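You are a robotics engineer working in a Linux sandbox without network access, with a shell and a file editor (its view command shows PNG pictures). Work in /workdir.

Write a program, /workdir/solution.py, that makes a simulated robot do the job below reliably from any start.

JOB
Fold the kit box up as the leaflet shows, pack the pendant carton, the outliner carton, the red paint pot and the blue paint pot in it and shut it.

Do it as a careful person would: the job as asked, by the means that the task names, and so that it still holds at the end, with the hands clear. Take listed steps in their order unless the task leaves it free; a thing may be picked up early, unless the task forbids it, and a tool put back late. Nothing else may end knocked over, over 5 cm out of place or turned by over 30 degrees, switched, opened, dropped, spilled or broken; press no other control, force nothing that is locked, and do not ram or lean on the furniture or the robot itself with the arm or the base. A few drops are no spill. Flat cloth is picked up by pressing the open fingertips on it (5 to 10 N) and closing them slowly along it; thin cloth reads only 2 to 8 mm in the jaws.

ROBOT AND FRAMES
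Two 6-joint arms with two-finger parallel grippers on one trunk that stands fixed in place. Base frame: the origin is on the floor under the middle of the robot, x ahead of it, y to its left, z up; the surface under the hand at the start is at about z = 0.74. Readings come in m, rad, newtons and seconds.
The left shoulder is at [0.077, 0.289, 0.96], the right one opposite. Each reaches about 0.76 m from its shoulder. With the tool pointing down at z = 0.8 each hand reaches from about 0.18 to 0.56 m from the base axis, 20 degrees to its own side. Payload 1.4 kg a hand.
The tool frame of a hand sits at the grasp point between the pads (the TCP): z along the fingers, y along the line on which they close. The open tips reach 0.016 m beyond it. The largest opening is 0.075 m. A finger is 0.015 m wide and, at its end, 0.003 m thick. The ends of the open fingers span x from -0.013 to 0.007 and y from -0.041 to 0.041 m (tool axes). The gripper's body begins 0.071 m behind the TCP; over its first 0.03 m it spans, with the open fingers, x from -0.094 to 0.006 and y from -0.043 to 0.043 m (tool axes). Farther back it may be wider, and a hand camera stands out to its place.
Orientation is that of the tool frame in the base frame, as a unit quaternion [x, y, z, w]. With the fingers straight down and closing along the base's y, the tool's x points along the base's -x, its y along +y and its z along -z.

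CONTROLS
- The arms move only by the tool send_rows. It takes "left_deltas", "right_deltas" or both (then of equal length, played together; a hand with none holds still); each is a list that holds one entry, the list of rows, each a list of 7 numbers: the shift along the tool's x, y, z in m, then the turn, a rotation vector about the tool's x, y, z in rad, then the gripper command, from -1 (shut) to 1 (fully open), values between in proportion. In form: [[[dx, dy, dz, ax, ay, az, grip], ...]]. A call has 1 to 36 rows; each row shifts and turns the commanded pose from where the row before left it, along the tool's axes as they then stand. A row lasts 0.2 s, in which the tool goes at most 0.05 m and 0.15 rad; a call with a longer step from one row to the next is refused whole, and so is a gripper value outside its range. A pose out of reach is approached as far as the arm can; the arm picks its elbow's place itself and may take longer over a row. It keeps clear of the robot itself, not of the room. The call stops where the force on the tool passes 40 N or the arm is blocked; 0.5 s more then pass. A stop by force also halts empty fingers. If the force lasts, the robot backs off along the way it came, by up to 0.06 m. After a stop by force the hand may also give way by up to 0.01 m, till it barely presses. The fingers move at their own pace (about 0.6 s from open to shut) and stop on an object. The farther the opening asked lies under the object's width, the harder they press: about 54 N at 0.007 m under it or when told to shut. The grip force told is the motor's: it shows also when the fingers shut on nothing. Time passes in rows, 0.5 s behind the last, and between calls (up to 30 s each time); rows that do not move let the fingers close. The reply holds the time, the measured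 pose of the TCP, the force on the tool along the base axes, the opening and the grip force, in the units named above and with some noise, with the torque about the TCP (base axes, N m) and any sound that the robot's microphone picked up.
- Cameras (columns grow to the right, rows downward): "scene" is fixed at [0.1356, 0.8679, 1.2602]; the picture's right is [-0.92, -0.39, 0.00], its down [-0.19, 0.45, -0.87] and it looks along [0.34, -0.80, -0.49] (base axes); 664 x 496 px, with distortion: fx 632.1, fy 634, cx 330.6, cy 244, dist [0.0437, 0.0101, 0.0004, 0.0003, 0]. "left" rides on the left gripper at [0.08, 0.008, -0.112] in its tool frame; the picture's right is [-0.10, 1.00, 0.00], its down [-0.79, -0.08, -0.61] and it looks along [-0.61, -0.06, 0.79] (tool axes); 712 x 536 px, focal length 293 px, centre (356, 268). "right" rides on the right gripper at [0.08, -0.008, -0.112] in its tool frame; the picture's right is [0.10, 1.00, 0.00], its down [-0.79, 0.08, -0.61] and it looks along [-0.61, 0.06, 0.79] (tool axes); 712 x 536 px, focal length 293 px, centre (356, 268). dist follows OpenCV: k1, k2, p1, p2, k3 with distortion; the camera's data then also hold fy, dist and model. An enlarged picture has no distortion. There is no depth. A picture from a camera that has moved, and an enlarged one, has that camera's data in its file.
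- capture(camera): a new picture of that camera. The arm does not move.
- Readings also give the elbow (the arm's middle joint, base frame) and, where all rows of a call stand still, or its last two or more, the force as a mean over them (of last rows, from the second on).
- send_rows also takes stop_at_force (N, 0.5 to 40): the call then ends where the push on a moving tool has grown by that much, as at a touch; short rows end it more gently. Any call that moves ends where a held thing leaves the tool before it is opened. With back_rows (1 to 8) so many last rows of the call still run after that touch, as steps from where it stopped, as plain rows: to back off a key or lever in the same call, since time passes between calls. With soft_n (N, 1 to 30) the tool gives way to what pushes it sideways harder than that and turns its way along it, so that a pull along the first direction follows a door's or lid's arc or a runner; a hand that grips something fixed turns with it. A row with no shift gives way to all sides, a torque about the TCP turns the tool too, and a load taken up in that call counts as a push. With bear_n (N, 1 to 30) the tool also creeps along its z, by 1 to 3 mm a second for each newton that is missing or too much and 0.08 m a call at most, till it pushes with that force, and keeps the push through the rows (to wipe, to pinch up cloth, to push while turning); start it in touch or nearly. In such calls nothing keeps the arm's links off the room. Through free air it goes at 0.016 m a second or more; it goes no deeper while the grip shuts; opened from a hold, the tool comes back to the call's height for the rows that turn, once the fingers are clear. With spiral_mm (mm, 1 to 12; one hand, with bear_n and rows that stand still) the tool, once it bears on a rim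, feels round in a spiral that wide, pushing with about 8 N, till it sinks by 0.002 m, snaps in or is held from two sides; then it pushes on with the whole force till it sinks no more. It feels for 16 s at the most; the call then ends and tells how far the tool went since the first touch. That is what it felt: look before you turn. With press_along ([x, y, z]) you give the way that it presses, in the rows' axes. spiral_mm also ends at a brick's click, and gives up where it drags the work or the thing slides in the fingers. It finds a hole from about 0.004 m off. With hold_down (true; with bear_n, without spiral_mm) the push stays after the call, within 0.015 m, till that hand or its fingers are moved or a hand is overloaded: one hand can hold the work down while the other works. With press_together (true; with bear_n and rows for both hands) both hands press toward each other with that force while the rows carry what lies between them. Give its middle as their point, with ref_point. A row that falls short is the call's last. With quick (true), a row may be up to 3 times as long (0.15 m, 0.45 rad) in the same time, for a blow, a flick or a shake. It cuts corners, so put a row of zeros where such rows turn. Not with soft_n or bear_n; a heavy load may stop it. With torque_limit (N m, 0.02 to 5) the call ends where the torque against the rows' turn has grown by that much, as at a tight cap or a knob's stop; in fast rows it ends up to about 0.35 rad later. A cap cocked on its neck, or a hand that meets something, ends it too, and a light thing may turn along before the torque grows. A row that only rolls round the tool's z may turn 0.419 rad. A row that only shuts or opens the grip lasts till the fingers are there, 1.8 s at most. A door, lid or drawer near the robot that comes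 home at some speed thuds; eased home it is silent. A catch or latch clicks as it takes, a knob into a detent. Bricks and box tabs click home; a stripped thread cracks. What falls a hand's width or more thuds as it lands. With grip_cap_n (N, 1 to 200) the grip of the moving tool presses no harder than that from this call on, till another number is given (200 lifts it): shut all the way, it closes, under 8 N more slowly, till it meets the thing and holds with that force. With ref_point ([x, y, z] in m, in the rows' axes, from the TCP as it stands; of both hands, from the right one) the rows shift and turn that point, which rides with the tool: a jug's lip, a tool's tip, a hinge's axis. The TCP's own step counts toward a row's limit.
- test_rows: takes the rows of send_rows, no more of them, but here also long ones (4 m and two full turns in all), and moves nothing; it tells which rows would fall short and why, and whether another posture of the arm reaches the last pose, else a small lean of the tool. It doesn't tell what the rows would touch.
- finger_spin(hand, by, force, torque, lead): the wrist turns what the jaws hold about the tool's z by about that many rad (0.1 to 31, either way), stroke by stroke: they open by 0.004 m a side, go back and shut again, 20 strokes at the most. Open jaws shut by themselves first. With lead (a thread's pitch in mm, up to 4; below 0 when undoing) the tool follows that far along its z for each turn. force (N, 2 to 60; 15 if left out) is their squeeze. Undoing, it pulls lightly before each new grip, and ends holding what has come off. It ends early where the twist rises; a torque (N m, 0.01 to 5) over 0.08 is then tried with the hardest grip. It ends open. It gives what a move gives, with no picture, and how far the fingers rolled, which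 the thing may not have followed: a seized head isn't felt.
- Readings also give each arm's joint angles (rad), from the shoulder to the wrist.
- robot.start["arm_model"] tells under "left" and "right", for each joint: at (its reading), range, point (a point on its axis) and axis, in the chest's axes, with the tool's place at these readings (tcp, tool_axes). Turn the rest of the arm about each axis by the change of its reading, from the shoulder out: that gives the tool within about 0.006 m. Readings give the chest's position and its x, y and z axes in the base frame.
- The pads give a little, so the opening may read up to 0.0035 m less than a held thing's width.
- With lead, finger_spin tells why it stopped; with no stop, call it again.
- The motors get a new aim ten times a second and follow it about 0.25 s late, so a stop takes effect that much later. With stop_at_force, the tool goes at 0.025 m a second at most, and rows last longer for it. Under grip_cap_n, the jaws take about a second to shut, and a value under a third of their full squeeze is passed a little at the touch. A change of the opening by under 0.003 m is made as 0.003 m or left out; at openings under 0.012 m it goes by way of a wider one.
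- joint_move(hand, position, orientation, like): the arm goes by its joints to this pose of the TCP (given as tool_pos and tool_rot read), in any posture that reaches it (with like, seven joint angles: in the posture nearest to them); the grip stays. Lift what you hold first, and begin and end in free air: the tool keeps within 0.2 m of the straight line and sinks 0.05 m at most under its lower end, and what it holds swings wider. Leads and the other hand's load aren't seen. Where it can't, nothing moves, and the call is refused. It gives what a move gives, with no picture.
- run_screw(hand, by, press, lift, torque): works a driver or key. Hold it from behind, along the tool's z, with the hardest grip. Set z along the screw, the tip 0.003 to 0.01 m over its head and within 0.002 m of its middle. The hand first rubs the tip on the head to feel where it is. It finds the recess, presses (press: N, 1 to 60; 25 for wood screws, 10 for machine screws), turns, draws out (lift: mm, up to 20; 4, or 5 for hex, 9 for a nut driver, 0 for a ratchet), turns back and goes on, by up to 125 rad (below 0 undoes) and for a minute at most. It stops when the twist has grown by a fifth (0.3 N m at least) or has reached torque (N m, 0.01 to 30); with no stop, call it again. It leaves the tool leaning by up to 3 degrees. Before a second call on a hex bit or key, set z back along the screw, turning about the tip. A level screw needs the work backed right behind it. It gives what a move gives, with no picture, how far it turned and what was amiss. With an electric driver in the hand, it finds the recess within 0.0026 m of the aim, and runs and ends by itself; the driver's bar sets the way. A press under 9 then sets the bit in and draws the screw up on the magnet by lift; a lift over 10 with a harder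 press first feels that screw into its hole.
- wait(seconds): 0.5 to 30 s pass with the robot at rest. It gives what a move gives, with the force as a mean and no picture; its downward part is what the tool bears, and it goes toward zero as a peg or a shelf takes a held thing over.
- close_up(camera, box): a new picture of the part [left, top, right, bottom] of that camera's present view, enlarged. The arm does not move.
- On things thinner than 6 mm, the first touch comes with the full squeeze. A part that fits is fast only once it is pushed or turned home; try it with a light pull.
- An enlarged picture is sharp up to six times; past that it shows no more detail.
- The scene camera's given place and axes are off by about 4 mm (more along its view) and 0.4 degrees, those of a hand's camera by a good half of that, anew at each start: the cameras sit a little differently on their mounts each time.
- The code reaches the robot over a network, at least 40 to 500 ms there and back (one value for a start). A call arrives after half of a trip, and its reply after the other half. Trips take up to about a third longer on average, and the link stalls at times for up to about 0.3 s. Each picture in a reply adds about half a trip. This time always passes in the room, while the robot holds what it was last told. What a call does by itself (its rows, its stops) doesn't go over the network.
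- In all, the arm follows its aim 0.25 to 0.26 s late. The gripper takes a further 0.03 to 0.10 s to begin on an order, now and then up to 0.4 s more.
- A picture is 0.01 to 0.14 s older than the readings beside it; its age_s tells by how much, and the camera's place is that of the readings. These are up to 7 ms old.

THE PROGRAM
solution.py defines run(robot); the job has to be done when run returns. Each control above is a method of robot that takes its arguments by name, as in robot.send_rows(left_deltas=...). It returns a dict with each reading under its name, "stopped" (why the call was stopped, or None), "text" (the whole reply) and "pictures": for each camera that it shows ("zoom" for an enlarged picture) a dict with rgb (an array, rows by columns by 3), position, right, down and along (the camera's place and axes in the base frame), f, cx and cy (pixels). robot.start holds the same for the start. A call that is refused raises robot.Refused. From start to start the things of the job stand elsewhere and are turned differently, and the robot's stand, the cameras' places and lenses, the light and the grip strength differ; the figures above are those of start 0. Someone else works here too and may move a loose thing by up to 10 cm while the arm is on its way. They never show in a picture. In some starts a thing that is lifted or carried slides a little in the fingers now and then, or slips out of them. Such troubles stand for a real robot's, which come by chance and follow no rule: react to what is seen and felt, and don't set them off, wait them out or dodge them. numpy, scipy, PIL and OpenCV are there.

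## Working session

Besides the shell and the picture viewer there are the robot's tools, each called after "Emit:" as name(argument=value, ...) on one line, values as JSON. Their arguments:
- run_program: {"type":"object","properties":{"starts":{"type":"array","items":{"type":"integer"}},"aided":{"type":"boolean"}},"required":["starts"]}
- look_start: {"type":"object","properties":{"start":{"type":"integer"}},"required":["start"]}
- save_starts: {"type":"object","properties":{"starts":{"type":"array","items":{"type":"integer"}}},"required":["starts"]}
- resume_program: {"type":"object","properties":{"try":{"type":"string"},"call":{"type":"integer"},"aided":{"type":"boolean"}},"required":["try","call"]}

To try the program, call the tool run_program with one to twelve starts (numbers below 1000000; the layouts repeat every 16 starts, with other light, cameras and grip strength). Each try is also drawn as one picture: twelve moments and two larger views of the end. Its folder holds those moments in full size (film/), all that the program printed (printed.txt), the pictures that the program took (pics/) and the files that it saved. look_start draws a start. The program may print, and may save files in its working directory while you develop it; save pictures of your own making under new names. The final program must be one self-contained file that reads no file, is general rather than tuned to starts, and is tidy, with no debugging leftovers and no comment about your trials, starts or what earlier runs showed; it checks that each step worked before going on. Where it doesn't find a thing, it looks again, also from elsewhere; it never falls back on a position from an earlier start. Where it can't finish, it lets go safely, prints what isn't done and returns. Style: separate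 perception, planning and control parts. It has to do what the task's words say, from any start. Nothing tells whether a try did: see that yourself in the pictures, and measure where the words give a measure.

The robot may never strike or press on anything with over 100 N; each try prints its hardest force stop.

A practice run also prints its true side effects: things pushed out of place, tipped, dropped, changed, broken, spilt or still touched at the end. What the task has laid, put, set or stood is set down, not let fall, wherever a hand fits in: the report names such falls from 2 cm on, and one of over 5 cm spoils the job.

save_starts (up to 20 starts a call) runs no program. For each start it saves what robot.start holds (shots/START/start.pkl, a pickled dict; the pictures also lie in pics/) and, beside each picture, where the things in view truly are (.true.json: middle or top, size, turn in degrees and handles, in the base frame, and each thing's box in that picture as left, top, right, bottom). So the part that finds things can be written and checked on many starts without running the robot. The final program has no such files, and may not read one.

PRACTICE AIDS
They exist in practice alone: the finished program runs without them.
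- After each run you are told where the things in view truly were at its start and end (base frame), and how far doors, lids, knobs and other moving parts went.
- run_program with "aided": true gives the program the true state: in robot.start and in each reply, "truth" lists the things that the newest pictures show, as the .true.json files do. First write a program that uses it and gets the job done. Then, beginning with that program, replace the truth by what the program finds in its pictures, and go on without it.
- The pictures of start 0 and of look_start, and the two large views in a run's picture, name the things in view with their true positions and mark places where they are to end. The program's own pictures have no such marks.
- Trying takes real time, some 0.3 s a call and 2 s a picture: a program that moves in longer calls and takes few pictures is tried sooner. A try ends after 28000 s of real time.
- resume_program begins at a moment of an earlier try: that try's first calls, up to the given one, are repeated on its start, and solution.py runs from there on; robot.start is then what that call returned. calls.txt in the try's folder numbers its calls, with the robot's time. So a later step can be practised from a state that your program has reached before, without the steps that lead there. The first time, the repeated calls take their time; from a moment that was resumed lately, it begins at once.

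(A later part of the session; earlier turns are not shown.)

```bash
cd /workdir; cut -c1-170 runs/073_start37/log.txt | head -150; sed -n 160,330p src/f_job.py
```

```text
== packing the pendant carton (call 872, t 0, real 0)
  carry pend right 1.36 [ 623 -261] (-10 -24,4) -> [343  48 743] (90 -0,-24)
    lag right [ -2. -15.  32. -15.   3.  -1.]
    seen (array([7, 5]), np.int64(4)) w67.9 true [1 4 0] 0
STOP 884 stopped in row 5 (right hand): the held thing left the tool; the commanded pose is now the
  DROP pend at [ 212 -118  142]
Trying again: the pendant carton is not in the jaws
    regain right [-3.  1. -4.  6. -1. -4.]
  box [368  12] 0 [ 3 -2] be+=94/88 | 91 92
    seen (array([-2,  6]), np.int64(4)) w0.0 true [-4  4  0] 0
  FOUND pend true [ 246 -233   10] tilt 0 yaw 95.0 as [ 248 -231    0] [52 52 20] shot 13
  carry pend right 1.28 [ 615 -219] (4 -24,-2) -> [343  47 743] (90 -0,-24)
    seen (array([ 1, -2]), np.int64(0)) w68.3 true [-2 -2  0] 0
Trying again: the pendant carton is not in the jaws
  box [368  13] 0 [ 3 -1] be+=94/88 | 89 95 93 88
  DROP pend at [ 213 -260  123]
    seen (array([0, 2]), np.int64(4)) w0.0 true [-2  2  0] 0
  FOUND pend true [ 242 -145   10] tilt 0 yaw 94.0 as [ 244 -145    0] [52 52 20] shot 26
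  carry pend right 1.07 [ 611 -133] (2 -23,-9) -> [343  47 743] (88 7,-24)
    seen (array([2, 0]), np.int64(0)) w67.5 true [-2  0  0] 0
  DROP pend at [ 251 -149  107]
Trying again: the pendant carton is not in the jaws
  box [367  13] 0 [ 2 -1] be+=94/88 | 92 91
    seen (array([0, 2]), np.int64(4)) w0.0 true [-4  2  0] 0
  FOUND pend true [ 240 -145   10] tilt 0 yaw 94.0 as [ 244 -145    0] [52 52 20] shot 39
  carry pend right 1.04 [ 611 -133] (2 -23,-9) -> [342  47 743] (88 7,-24)
    seen (array([1, 0]), np.int64(0)) w68.3 true [-4  0  0] 0
    seen (array([-1, -3]), np.int64(2)) w60.5 true [-2 -3  0] 0
  PACKED pend true [-27  31  13] tilt 0 yaw -180.0
== packing the outliner carton (call 1000, t 2402, real 167)
  carry outl right 1.41 [ 479 -219] (-20 -22,8) -> [400  45 743] (90 -0,-24)
    seen (array([7, 0]), np.int64(4)) w45.2 true [3 6 0] 0
  DROP outl at [ 130 -158  118]
SOUND 1008 thud
Trying again: the outliner carton is not in the jaws
  box [367  14] 0 [2 0] be+=94/88 | 96[2] 93 92
    seen (array([0, 0]), np.int64(-2)) w0.0 true [-3  6  0] 0
  FOUND outl true [ 130 -172   10] tilt 0 yaw 179.0 as [ 133 -178    0] [85 28 20] shot 55
  carry outl right 1.30 [ 500 -165] (-2 -24,1) -> [401  44 743] (90 -0,-24)
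    seen (array([0, 3]), np.int64(2)) w43.7 true [-3  6  0] 0
  DROP outl at [117  -9 203]
SOUND 1043 thud
Trying again: the outliner carton is not in the jaws
  box [368  13] 0 [ 3 -1] be+=94/88 | 91 92
    seen (array([ 1, -4]), np.int64(-2)) w0.0 true [-6  1  0] 0
  FOUND outl true [126 -36  10] tilt 0 yaw -142.0 as [133 -41   0] [85 28 20] shot 68
  carry outl right 1.31 [501 -28] (38 -19,-15) -> [401  43 743] (90 -0,-24)
    seen (array([-2,  4]), np.int64(0)) w44.5 true [-7  5  0] 0
  DROP outl at [22 25 38]
Trying again: the outliner carton is not in the jaws
  box [369  15] 0 [4 0]  | 93[1] 95 91
    seen (array([-2, -2]), np.int64(0)) w0.0 true [-6 -1  0] 0
  FOUND outl true [26 23 13] tilt 0 yaw -90.0 as [30 22  3] [85 28 20] shot 82
  carry outl left 1.13 [399  37] (-90 -0,-0) -> [402  45 743] (-90 -0,-0)
    seen (array([2, 0]), np.int64(0)) w43.7 true [-4  1  0] 0
    seen (array([7, 1]), np.int64(0)) w36.3 true [0 0 0] 0
  PACKED outl true [33 30 13] tilt 0 yaw -91.0
== packing the red paint pot (call 1138, t 2711, real 369)
  carry red  right 1.48 [ 366 -303] (90 -0,-0) -> [341 -13 743] (90 -0,-0)
    seen (array([3, 0]), np.int64(0)) w55.0 true [ 0 -1  0] 0
  DROP red  at [  55 -113  162]
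SOUND 1150 thud
Trying again: the red paint pot is not in the jaws
  box [370  14] 0 [ 3 -1]  | 94[1] 83[1] 96 93
    seen None w0.0 true [203 254   7] 86
    seen (array([-9, -2]), np.int64(0)) w0.0 true [-13  -1   7] 86
  FOUND red  true [  62 -102   19] tilt 86 yaw 88.0 as [  66 -103    0] [39 39 24] shot 100
  carry red  right 1.46 [437 -89] (-60 -0,-0) -> [342 -14 743] (90 -0,-0)
    seen (array([ 4, -9]), np.int64(0)) w54.6 true [-4  1  7] 86
  DROP red  at [  76 -119   96]
Trying again: the red paint pot is not in the jaws
  box [370  19] 2 [ 2 -1]  | 94 94
    seen (array([ 3, -2]), np.int64(0)) w0.0 true [-1 -1  0] 0
  FOUND red  true [   2 -122   12] tilt 0 yaw 136.0 as [   5 -124    0] [39 39 24] shot 113
  carry red  right 1.28 [ 380 -104] (90 -0,-34) -> [343 -10 743] (92 1,-34)
    seen (array([-3,  8]), np.int64(0)) w55.4 true [-4  1  0] 0
  DROP red  at [  45 -107  178]
SOUND 1231 thud
Trying again: the red paint pot is not in the jaws
  box [371  20] 2 [3 0]  | 81[3] 96 93
    seen (array([-5,  1]), np.int64(0)) w0.0 true [-9  1  0] 180
  FOUND red  true [  73 -157   12] tilt 180 yaw 44.0 as [  77 -157    0] [39 39 24] shot 127
  carry red  right 1.41 [ 453 -134] (60 -6,-10) -> [344  -9 743] (92 0,-12)
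    seen (array([1, 9]), np.int64(0)) w55.0 true [-4  0  0] 180
    seen (array([-1,  2]), np.int64(-32)) w46.8 true [-2 -8  0] 180
  PACKED red  true [-31 -36  15] tilt 180 yaw 77.0
== packing the blue paint pot (call 1285, t 3030, real 574)
  carry blue right 1.16 [ 290 -260] (90 -0,-12) -> [399 -21 743] (92 0,-12)
    seen (array([ 3, -2]), np.int64(0)) w54.6 true [ 0 -2  0] 0
  DROP blue at [ 52 -83 170]
Trying again: the blue paint pot is not in the jaws
  box [370  21] 2 [2 0]  | 96[1] 98[1] 95 93
    seen (array([-10,  11]), np.int64(0)) w0.0 true [-18  11   0] 180
  FOUND blue true [ 309 -435   12] tilt 180 yaw -79.0 as [ 317 -436    0] [39 39 24] shot 144
  carry blue right 0.79 [ 703 -403] (3 -42,6) -> [ 390 -300  740] (3 -42,6)
    seen (array([14,  0]), np.int64(0)) w54.6 true [-8  0  0] 180
Trying again: the right hand cannot reach where it has to go
  box [370  19] 2 [ 2 -2]  | 95 92
    seen (array([-11,   9]), np.int64(0)) w0.0 true [-18   8   0] 180
  FOUND blue true [ 310 -434   12] tilt 180 yaw -79.0 as [ 317 -433    0] [39 39 24] shot 157
  carry blue right 0.83 [ 702 -402] (3 -42,6) -> [ 390 -300  740] (3 -42,6)
    seen (array([14, -2]), np.int64(0)) w55.4 true [-7 -1  0] 180
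Trying again: the right hand cannot reach where it has to go
  box [370  20] 2 [ 2 -1]  | 94 89 89 93
    seen (array([-10,  11]), np.int64(0)) w0.0 true [-18  11   0] 180
  FOUND blue true [ 309 -434   12] tilt 180 yaw -79.0 as [ 317 -434    0] [39 39 24] shot 170
  carry blue right 0.67 [ 703 -403] (3 -42,6) -> [ 390 -300  740] (3 -42,6)
    seen (array([14,  0]), np.int64(0)) w54.6 true [-8  0  0] 180
Trying again: the right hand cannot reach where it has to go
  box [370  20] 2 [ 2 -1]  | 94 93
    seen (array([-11,   9]), np.int64(0)) w0.0 true [-18   8   0] 180
  FOUND blue true [ 310 -434   12] tilt 180 yaw -79.0 as [ 317 -433    0] [39 39 24] shot 183
  carry blue right 0.71 [ 702 -402] (3 -42,6) -> [ 390 -300  740] (3 -42,6)
    seen (array([14, -1]), np.int64(0)) w55.4 true [-7 -1  0] 180
Trying again: the right hand cannot reach where it has to go
  box [370  20] 2 [ 2 -1]  | 93 94
    seen (array([-11,   9]), np.int64(0)) w0.0 true [-18   8   0] 180
  FOUND blue true [ 310 -434   12] tilt 180 yaw -79.0 as [ 317 -433    0] [39 39 24] shot 196
  carry blue right 0.79 [ 702 -402] (-33 -39,14) -> [ 390 -300  740] (-33 -39,14)
    seen (array([ 11, -10]), np.int64(0)) w55.4 true [-7 -1  0] 180
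Trying again: the right hand cannot reach where it has to go
  box [370  19] 2 [ 2 -2]  | 94 94
    lag left [ -2.  11. -29.   6.   0.  -0.]
    lag right [ 10.  11. -29.  11.   2.   1.]
    seen (array([-10,  11]), np.int64(0)) w0.0 true [-18  11   0] 180
  FOUND blue true [ 311 -433   12] tilt 180 yaw -79.0 as [ 319 -434    0] [39 39 24] shot 209
  carry blue right 0.67 [ 703 -403] (0 -42,-0) -> [ 390 -300  740] (0 -42,-0)
    seen (array([14,  1]), np.int64(0)) w55.0 true [-8  0  0] 180
Trying again: the right hand cannot reach where it has to go
  box [370  20] 2 [ 2 -1]  | 94 92
    lag right [ 10.  19. -32.   6.   4.   4.]
    seen (array([-11,  10]), np.int64(0)) w0.0 true [-18   8   0] 180
  FOUND blue true [ 310 -434   12] tilt 180 yaw -79.0 as [ 317 -432    0] [39 39 24] shot 222
  carry blue right 0.83 [ 702 -401] (3 -42,6) -> [ 390 -300  740] (3 -42,6)
    seen (array([14, -2]), np.int64(0)) w55.4 true [-7 -2  0] 180
Trying again: the right hand cannot reach where it has to go
  box [370  20] 2 [ 2 -1]  | 93 92
  FAILED the blue paint pot could not be put where it belongs blue true [ 310 -434   12] tilt 180 yaw -79.0
== shutting the lid (call 1518, t 3529, real 903)
  push left 1.00 (2 -1,38) (2 -1,33)
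    ajar [ 2 -2] [4 0] back=89/90 lid=61/59 flap=65/62 edge [-86 107] 91
    ajar [1 1] [3 3] back=89/90 lid=62/62 flap=115/117 edge [-55  86] 95
    flap 112 edge [-56  86]
  box [372  17] 1 [3 0] back=88/88 lid=91/94 flap=86/85 w+=89/94 | 89[2] 92[2] 91 95 95 95
DONE
end call 1567 t 3630
    def look_over(self, expected, loose=()):
        for _ in range(3):
            try:
                return self.rig.inspect(expected, loose)
            except Trouble as trouble:
                self.recover(trouble)
                loose = [name for name in CREASES if name in loose or not (expected.latched and name in LATCHED)]
        raise Trouble("the box is not to be seen as it should be")

    def carry_out(self, step):
        room, name = self.room, step.creases[0]
        if room.box.angles[name] >= step.needless:
            return
        for attempt in range(8):
            room.attempt, before, plan = attempt, room.box.angles[name], None
            try:
                plan = self.arrange(step)
                expected = step.do(plan)
            except Trouble as trouble:
                self.recover(trouble)
                expected = {}
            self.look_over(room.box.folded(expected), step.creases[:1] if expected is LATCHED else step.creases)
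            if room.box.angles[name] >= np.interp(attempt, (0, 4), (step.wanted, step.least)):
                return
            if plan and room.box.angles[name] < before + 3:
                room.misses += (plan,)
        raise Trouble(f"{step.what} did not work")

    def levering(self, fold, place, wanted=None):
        """The steps that lift a panel off the table and, if an angle is wanted, push it far past square."""
        rig, name = self.rig, fold.name

        def plan_of(room):
            return plan_lever(self.arms, room, fold, rig.parked_spheres())

        def lift(plan):
            return {name: Levering(rig, plan).lift(37)}

        def push_over(plan):
            return {name: Levering(rig, plan).push_over()}

        steps = [Step(f"lifting the {name}", place, plan_of, lift, (name,), 35, 30, 0.7)]
        if wanted:
            steps.append(Step(f"folding the {name}", place, plan_of, push_over, (name,), wanted, wanted - 6, 0.7))
        return steps

    def pushing(self, what, place, plan_of, expected, wanted, least):
        def push(plan):
            Pushing(self.rig, plan).run()
            return expected

        return Step(what, place, lambda room: plan_of(self.arms, room), push, tuple(expected), wanted, least)

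    def folding_steps(self):
        sides = [self.levering(Fold(name, 53, (0, -25, 25, -50, 50), 14, 27, 135, 7, 13), FOLDING_PLACE, 79)
                 for name in ("side+", "side-")]
        steps = sum(sorted(sides, key=lambda steps: -steps[0].plan(replace(self.room, items={})).score), [])
        steps += self.levering(Fold("inner", 49.7, (0, -12, 12), 4, 18, 95), FOLDING_PLACE)
        steps += [replace(fold, what=f"checking the {fold.creases[0]}", needless=78) for _, fold in sides]
        for name, wanted in (("back ear+", 86), ("back ear-", 86), ("front ear+", 80), ("front ear-", 80)):
            plan_of = partial(plan_ear, name=name)
            steps.append(self.pushing(f"folding the {name}", FOLDING_PLACE, plan_of, {name: 90}, wanted, 70))
        steps.append(self.pushing("raising the front wall", ROLLING_PLACE, plan_raise,
                                  {"front": 44, "inner": 52}, 33, 25))
        steps.append(Step("latching the front wall", ROLLING_PLACE, lambda room: plan_latch(self.arms, room),
                          lambda plan: Latching(self.rig, plan).run(), ("front", "inner"), 84, 84))
        wings = ("wing-", "wing+") if self.room.box.lid_right else ("wing+", "wing-")
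        for name, place in zip(wings, (FAR_WING_PLACE, NEAR_WING_PLACE)):
            steps += self.levering(Fold(name, 45, (230, 215, 245), 20, 34, 156, 7, nose=0), place, 86)
        steps += self.levering(Fold("flap", 43, (0, -15, 15), 20, 30, 113, 0), SHUTTING_PLACE, 60)
        steps.append(self.pushing("raising the lid", SHUTTING_PLACE, plan_lift_lid, {"back": 36, "lid": 0}, 24, 15))
        return steps

    def shutting_step(self):
        def shut(plan):
            Closing(self.rig, plan).run()
            return SHUT

        return Step("shutting the lid", SHUTTING_PLACE, lambda room: plan_shut(self.arms, room), shut,
                    ("lid", "back", "flap"), 85, 83)

    # --- Packing

    def place_for_packing(self):
        for _ in range(3):
            try:
                self.move_box(next(stations(self.room, *SHUTTING_PLACE), self.room.box))
                return self.arrange(self.shutting_step())
            except Trouble as trouble:
                self.recover(trouble)
                self.look_over(self.room.box)

    def pack(self, name):
        def plan_of(item):
            plan = plan_packing(self.arms, self.room, self.rig.parked_spheres(), item)
            return plan if plan.score > 0 else self.clearing([self.room.box], item)

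        self.move_item(name, plan_of, lambda item: leeway(self.room.box, item) > -1)

    def tasks(self):
        """What is to be done, in order: pairs of words and an action."""
        tasks = [(step.what, partial(self.carry_out, step)) for step in self.folding_steps()]
        tasks.append(("placing the box", self.place_for_packing))
        tasks += [(f"packing the {item.name}", partial(self.pack, item.name)) for item in ITEMS]
        return tasks + [("shutting the lid", partial(self.carry_out, self.shutting_step()))]


def run(robot):
    job, left = Job(robot), ["everything"]
    try:
        job.take_stock()
        tasks = job.tasks()
        for number, (_, action) in enumerate(tasks):
            left = [what for what, _ in tasks[number:]]
            job.room.start_afresh()
            action()
        print("The box is folded, packed and shut.")
    except Exception as trouble:
        print(f"Stopped: {trouble}. Not done: {', '.join(left)}.")
    try:
        job.rig.withdraw()
        for hand in job.rig.hands.values():
            job.rig.park(hand)
    except Trouble as trouble:
        print(f"The hands could not be parked: {trouble}.")
```

```bash
cd /workdir && cat t/sh.py t/tb.py; sed -n 60,150p src/c_perception.py; cd t && python3 sh.py 073_start37 3 143 144 99 100 126 127
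```

```text
import sys,pickle,cv2,numpy as np,glob
D=pickle.load(open(glob.glob(f'/workdir/runs/{sys.argv[1]}*')[0]+'/data.pkl','rb'));out=[]
for k in map(int,sys.argv[3:]):
    im=cv2.imdecode(D['shots'][k]['pic']['rgb'],1)[:400,:,::-1].copy();cv2.putText(im,str(k),(4,20),0,.7,(0,255,255),2);out.append(im)
c=int(sys.argv[2])
while len(out)%c: out.append(out[0]*0)
cv2.imwrite('/tmp/m.png',np.vstack([np.hstack(out[i:i+c]) for i in range(0,len(out),c)]))
from ovl import *
SC=[]
m0=Survey.match
def m(*a,**k): r=m0(*a,**k);SC.append(r[2]);return r
Survey.match=m
def setup(run):
    D=shots(run);arms={h:Arm(h,D['start']) for h in HANDS};T=Tracker(arms);return D,arms,T
def at(D,T,k):
    S=[s for s in D['marks'].values() if s['n']<D['shots'][k]['n']][-1];T.adopt(*S['tracker']);return G['unplain'](pickle.loads(S['room']))
def truth(D,k,name):
    for s in D['shots'][k::-1]:
        for t in s['truth']:
            if t['name']==name: return t
def one(c):
    run,a,b,name=c;D,arms,T=setup(run);room=at(D,T,a);views=[view_of_shot(D,s,arms) for s in D['shots'][a:b]];t=truth(D,b-1,name);c=np.array(t['centre'])*1e3
    item=replace(next(i for i in ITEMS if i.name==name),upright=False);wrong=[]
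    others=[replace(i,origin=vec(*np.array(truth(D,b-1,i.name)['centre'][:2])*1e3,TABLE),yaw=truth(D,b-1,i.name)['yaw']) for i in ITEMS if i.name!=name]
    def possible(points):
        taken=[o.distance(points+10*Z)<5 for o in (*others,*wrong)]
        return (room.table.support(points)>-12)&(room.leaflet.distance(points)>10)&~np.any(taken,0)
    out=f'{run[:3]} {a} {name[:4]} t{t["tilt"]}:'
    for _ in range(3):
        f=find_item(views,item,possible)
        out+=' %.2f'%SC[-1]
        if f is None: break
        wrong.append(f);out+=' %s'%I(f.origin[:2]-c[:2])+(' y%d'%wrapped(2*(f.yaw-t['yaw'])/2) if item.label else '')
    S=Survey(views,(430,0),(350,600),3.0);im=np.maximum(S.map('white',TABLE+11),S.map(item.colour or 'black',TABLE+11))
    return out,np.uint8(127+127*im[::-1,::-1])
if __name__=='__main__':
    C=[('071_start37',38,47,'pendant carton'),('071_start37',64,73,'outliner carton'),('072_start2',25,33,'red paint pot'),('072_start2',25,33,'outliner carton'),('072_start13',24,32,'outliner carton'),('071_start37',121,130,'blue paint pot')]
    with Pool(2) as p: R=p.map(one,C)
    print(*[r[0] for r in R],sep='\n');cv2.imwrite('/tmp/m.png',cv2.resize(np.vstack([np.hstack([r[1] for r in R[i:i+3]]) for i in (0,3)]),None,fx=1.5,fy=1.5))
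    return np.float32(1 - cv2.dilate(camera.cover(hulls), np.ones((17, 17), np.uint8)))


def hulls_of_arm(arm, q, opening):
    p, R = arm.true_pose(q)
    cube = block_points(*[(-0.9, 0.9)] * 3)
    return ([p + hull @ R.T for hull in hand_hulls(opening)]
            + [middle + radius * cube for middle, radius in zip(*arm.spheres(q, opening)) if radius > 11])


class View:
    """A picture of a hand's camera, and what its colours tell."""

    def __init__(self, arm, opening, picture, obstacles=()):
        R = camera_axes(picture) @ arm.lens_turn.T
        self.arm, self.opening, self.q = arm, opening, arm.joints(np.array(picture["position"]) * 1e3 - R @ arm.lens, R)
        p, R = arm.true_pose(self.q)
        own = [p + hull @ R.T for hull in hand_hulls(opening)]
        beam = block_points(np.linspace(-100, BEAM_FRONT - 8, 4), np.linspace(-430, 430, 12), (775, BEAM_TOP))
        self.free = free_pixels(self.camera(), [*own, beam, *obstacles])
        body = picture["rgb"][-110:-10, 290:420].mean((0, 1))  # the hand's body has no colour
        self.rgb = cv2.GaussianBlur(np.float32(picture["rgb"] * (body.mean() / body)), (0, 0), 0.7)
        self.light = np.log(self.rgb.min(-1) + 8)
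        self.light -= np.median(self.light[self.free > 0])

    @cached_property
    def shows(self):
        """For some kinds of surface, an image that is 1 where they show and -1 elsewhere."""
        red, green, blue = np.moveaxis(self.rgb, -1, 0)
        brown = brownness(cv2.GaussianBlur(self.rgb, (0, 0), 1.5))
        bluish = (brown < -0.015) & (self.free > 0)
        over_table = np.log((self.rgb + 8) / np.median(self.rgb[bluish if bluish.any() else self.free > 0] + 8, 0))
        kinds = {"card": (brown - 0.15) / 0.07,
                 "table": np.maximum(-0.015 - brown, brown - 0.15) / 0.035,
                 "white": np.minimum((0.15 - brown) / 0.07, (over_table.mean(-1) - 0.25) / 0.15),
                 "black": np.minimum((0.15 - brown) / 0.07, (-over_table.max(-1) - 0.42) / 0.15),
                 "red": ((red - np.maximum(green, blue)) / (red + 10) - 0.38) / 0.1,
                 "blue": ((blue - red) / (blue + 10) - 0.46) / 0.12,
                 "green": ((green - np.maximum(red, blue)) / (green + 30) - 0.18) / 0.2}
        return {kind: np.clip(image, -1, 1) * self.free for kind, image in kinds.items()} | {"light": self.light}

    @cached_property
    def flutes(self):
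        red = self.rgb[..., 0]
        filled = cv2.morphologyEx(red, cv2.MORPH_CLOSE, np.ones((13, 13), np.uint8))
        return cv2.GaussianBlur(np.maximum((filled - red) / (filled + 10) - 0.12, 0), (0, 0), 1.2) * self.free

    @cached_property
    def near_flutes(self):
        return cv2.dilate(cv2.GaussianBlur(self.flutes, (0, 0), 1.5), np.ones((5, 5), np.uint8))

    @cached_property
    def coarse_card(self):
        return cv2.resize(self.shows["card"], None, fx=1 / COARSE, fy=1 / COARSE, interpolation=cv2.INTER_AREA)

    def camera(self, errors=None):
        return Camera(*self.arm.camera_pose(self.q, errors), self.arm.focal, self.arm.centre)


# --- The box's edges as a camera sees them ---------------------------------------------

class Rims:
    """Points along the outlines of all panels, in the flat blank."""

    STEP = 4.0

    def __init__(self):
        rows = []
        for index, panel in enumerate(PANELS.values()):
            corners = np.array(panel.outline, float)
            for a, b in zip(corners, np.roll(corners, -1, 0)):
                count, along = max(int(np.linalg.norm(b - a) / self.STEP), 1), unit(b - a)
                rows += [(*a + (b - a) * k / count, along[1], -along[0], index, k > 0) for k in range(count)]
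        rows = np.array(rows)
        self.points, self.outward = rows[:, :2], rows[:, 2:4]
        self.panel, self.straight = np.int32(rows[:, 4]), rows[:, 5] > 0
        beyond = self.points + self.outward
        cut = ~np.any([inside_polygon(panel.outline, beyond) for panel in PANELS.values()], 0)
        self.fluted = cut & self.straight & (np.abs(self.outward[:, 0]) > 0.8)  # these cuts show the dark flutes
        self.starts = np.flatnonzero(np.diff(self.panel)) + 1
        self.low, self.high = (np.array([end(panel.outline, 0) for panel in PANELS.values()])
                               for end in (np.min, np.max))
        self.hangs_on = np.array([[name in family(crease) for crease in CREASES] for name in PANELS])[self.panel]

    def of(self, names):
        return self.hangs_on[:, [CREASES.index(name) for name in names]].any(1)


RIMS = Rims()
```

View /tmp/m.png

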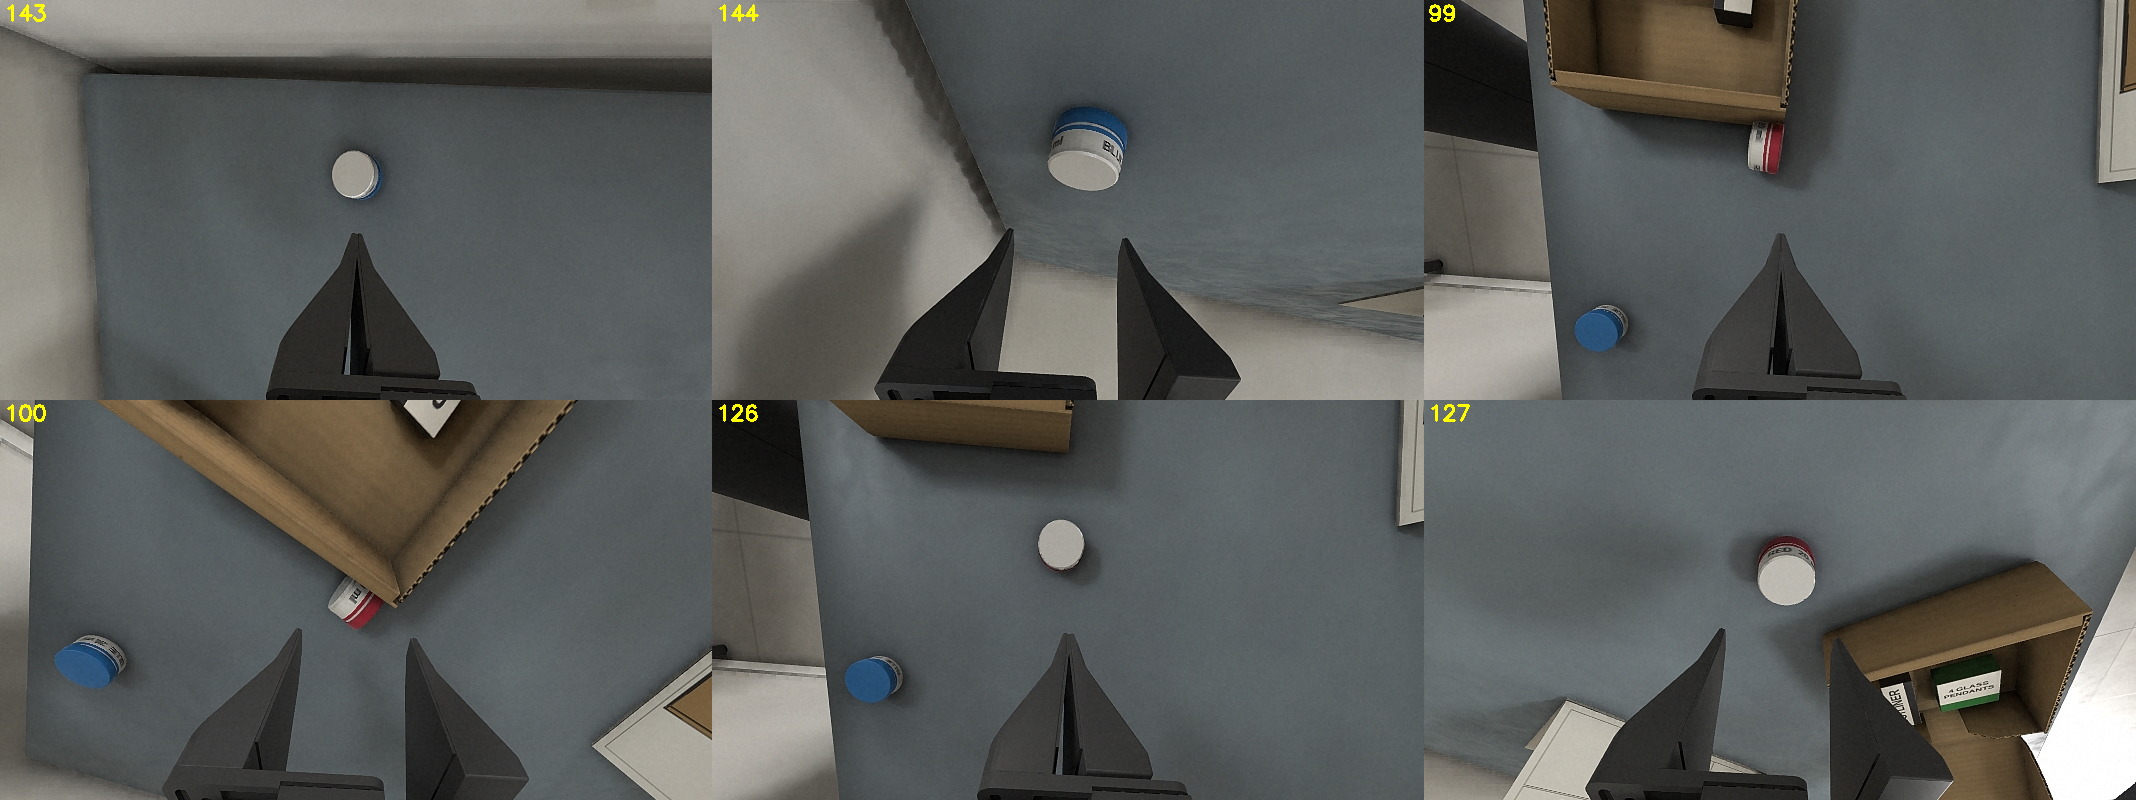

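```bash
cd /workdir && grep -n "class Survey" -A62 src/c_perception.py; grep -n "^class Item" -B1 -A45 src/b_models.py; grep -n "def view_of" -A32 src/e_control.py
```

```text
468:class Survey:
469-    """Maps of level planes, made of some views."""
470-
471-    def __init__(self, views, middle=(450, 0), half=(550, 800), cell=5.0):
472-        self.views, self.cell = views, cell
473-        ticks = (m + np.arange(-h, h, cell) for m, h in zip(middle, half))
474-        self.grid = np.stack(np.meshgrid(*ticks, indexing="ij"), -1)
475-
476-    def points(self, z):
477-        return np.dstack([self.grid, np.full(self.grid.shape[:2], z)])
478-
479-    def map(self, kind, z):
480-        """The mean of what the views show at each cell; near views count more."""
481-        points, total, weight = self.points(z), 0.0, 1e-6
482-        for view in self.views:
483-            camera = view.camera()
484-            pixels, local = camera.project(points), camera.local(points)
485-            nearness = (400 / np.linalg.norm(local, axis=-1)) ** 3
486-            seen = (look_up(view.free, pixels) > 0.99) * (local[..., 2] > 40) * nearness
487-            total, weight = total + seen * look_up(view.shows[kind], pixels), weight + seen
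488-        return np.float32(total / weight)
489-
490-    def match(self, parts, yaws, allowed=True):
491-        """The origin and yaw at which a pattern scores best, and its score. A part of the pattern is a map and
492-        points (x, y); it scores the map's mean over them."""
493-        reach = int(max(np.linalg.norm(points[:, :2], axis=1).max() for _, points in parts) / self.cell) + 2
494-        best = (-np.inf, None, 0.0)
495-        for yaw in yaws:
496-            total = np.where(allowed, 0.0, -9.0)
497-            for image, points in parts:
498-                pattern = np.zeros((2 * reach + 1,) * 2, np.float32)
499-                cells = np.int32(np.round(points[:, :2] @ turn(Z, yaw)[:2, :2].T / self.cell)) + reach
500-                np.add.at(pattern, tuple(cells.T), 1 / len(points))
501-                total = total + cv2.filter2D(image, -1, pattern, borderType=cv2.BORDER_CONSTANT)
502-            if total.max() > best[0]:
503-                best = (total.max(), vec(*self.grid.reshape(-1, 2)[total.argmax()], TABLE), yaw)
504-        return best[1], best[2], best[0]
505-
506-
507-def patch(x0, x1, y0, y1, step=4.0):
508-    return block_points(np.arange(x0 + step / 2, x1, step), np.arange(y0 + step / 2, y1, step), (0,))
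509-
510-
511-def find_table(views):
512-    survey = Survey(views)
513-    top = survey.map("table", TABLE) / 2
514-    near_edge = [(top, patch(0, 25, 0, 700)), (-top, patch(-25, 0, -25, 700))]
515-    along_wall = [(top, patch(0, 400, 0, 25)), (-top, patch(0, 400, -25, 0))]
516-    on_the_right = (survey.grid[..., 0] > 50) & (survey.grid[..., 0] < 850) & (survey.grid[..., 1] < -100)
517-    origin, yaw, score = survey.match(near_edge + along_wall, np.arange(-70, 71, 2), on_the_right)
518-    return Table(origin, yaw) if score > 0.35 else None
519-
520-
521-def find_leaflet(views, table):
522-    survey, half = Survey(views), Leaflet.WIDTH / 2
523-    top = survey.map("table", TABLE)
524-    ends = np.vstack([patch(-10, 10, y, y + 25) for y in (half + 5, -half - 30)])
525-    parts = [(-top, patch(0, 15, -half, half)), (top, patch(-15, 0, -half, half)), (top / 2, ends)]
526-    on_table = table.support(survey.points(TABLE)) > 150
527-    origin, yaw, score = survey.match(parts, table.yaw + np.arange(-50, 51, 2), on_table)
528-    return Leaflet(origin, yaw) if score > 1.0 else None
529-
530-
188-@dataclass
189:class Item(Placed):
190-    """A thing to pack: a carton with a white label, or a pot with a coloured lid."""
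191-    name: str = ""
192-    size: tuple = ()
193-    colour: str = None  # of the lid, or of the stripe beside the label
194-    label: float = 0.0  # its width; a pot has none
195-    upright: bool = True  # one that fell may lie on its side or face down
196-
197-    def rim(self, z=10.0):
198-        """Points round it."""
199-        around = turn(Z, np.arange(0, 360, 7.5)) @ X
200-        if self.label:
201-            around /= np.abs(around).max(1, keepdims=True)
202-        return self.origin + (around * self.size / 2 + z * Z) @ turn(Z, self.yaw).T
203-
204-    def distance(self, points):
205-        local, (length, width, height) = self.local(points), self.size
206-        if not self.label:
207-            local = np.stack([np.linalg.norm(local[..., :2], axis=-1), 0 * local[..., 1], local[..., 2]], -1)
208-        return block_distance(local, vec(-length / 2, -width / 2, 0), vec(length / 2, width / 2, height))
209-
210-
211-ITEMS = [Item(name="pendant carton", size=(52, 52, 20), colour="green", label=39),
212-         Item(name="outliner carton", size=(85, 28, 20), label=21),
213-         Item(name="red paint pot", size=(39, 39, 24), colour="red"),
214-         Item(name="blue paint pot", size=(39, 39, 24), colour="blue")]
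215-
216-
217-# ======================================================================================
218-# Model of an arm
219-# ======================================================================================
220-
221-HANDS = ("left", "right")
222-MOVING_JOINTS = [0, 1, 3, 4, 5, 6]  # the third of the seven readings never changes
223-STIFFNESS = vec(80, 80, 80, 10, 10, 10) * 1e3  # N mm / rad
224-DEAD_BAND = vec(0.007, 0.018, 0.013, 0.012, 0.011, 0.013)  # lag that the joints' friction causes
225-GIVE = vec(0.8, 0.8, 0.9, 7, 7, 5) * 1e-6  # rad / N mm that the motors do not read
226-MAX_OPENING = 75.0
227-TIP = vec(0, 0, 15.5)  # end of the shut fingers in the tool frame
228-
229-
230-def fingertip(side, opening, edge=0.0):
231-    """End of the pad of one finger (side +1 or -1) in the tool frame."""
232-    return TIP + vec(edge, side * opening / 2, 0)
233-
234-
322:    def view_of(self, target, cost, hands=HANDS, opening=0.0):
323-        arms = {name: self.arms[name] for name in hands}
324-        name, q = plan_view(arms, self.room, target, opening, self.parked_spheres(), cost)
325-        hand = self.hands[name]
326-        way = np.linspace(hand.aim, q, 4)
327-        self.make_way(hand, np.vstack([np.column_stack(hand.arm.spheres(each, opening)) for each in way]))
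328-        self.swing(hand, q, opening)
329-        return self.view(hand)
330-
331-    def best_view(self, target, wanted, earlier=(), hands=HANDS, opening=0.0):
332-        """A view from a new place that tells about the wanted parts of the tracker's state."""
333-        def cost(name, q):
334-            eye = self.arms[name].camera_pose(q)[0]
335-            return (20 * sum(np.linalg.norm(eye - view.camera().eye) < 100 for view in earlier)
336-                    + self.tracker.foresee(name, q, free[name], wanted))
337-
338-        free = {name: free_pixels(Camera(arm.lens, arm.lens_turn, arm.focal, arm.centre), hand_hulls(opening))
339-                for name, arm in self.arms.items()}
340-        return self.view_of(target, cost, hands, opening)
341-
342-    def view_from_above(self, target):
343-        return self.view_of(target, lambda name, q: np.linalg.norm((self.arms[name].camera_pose(q)[0] - target)[:2]))
344-
345-    def find_box(self, views):
346-        box = locate_box(views, self.tracker.box(), 180)
347-        if box is not None:
348-            self.expect(box, 15, 4)
349-        return box is not None and self.confirm(views)
350-
351-    def find_item(self, views, name, upright=True, wrong=()):
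352-        """Where the views show an item, apart from the other items and from the wrong places."""
353-        def possible(points):
354-            taken = [other.distance(points + 10 * Z) < 5 for other in (*room.items.values(), *wrong)]
```

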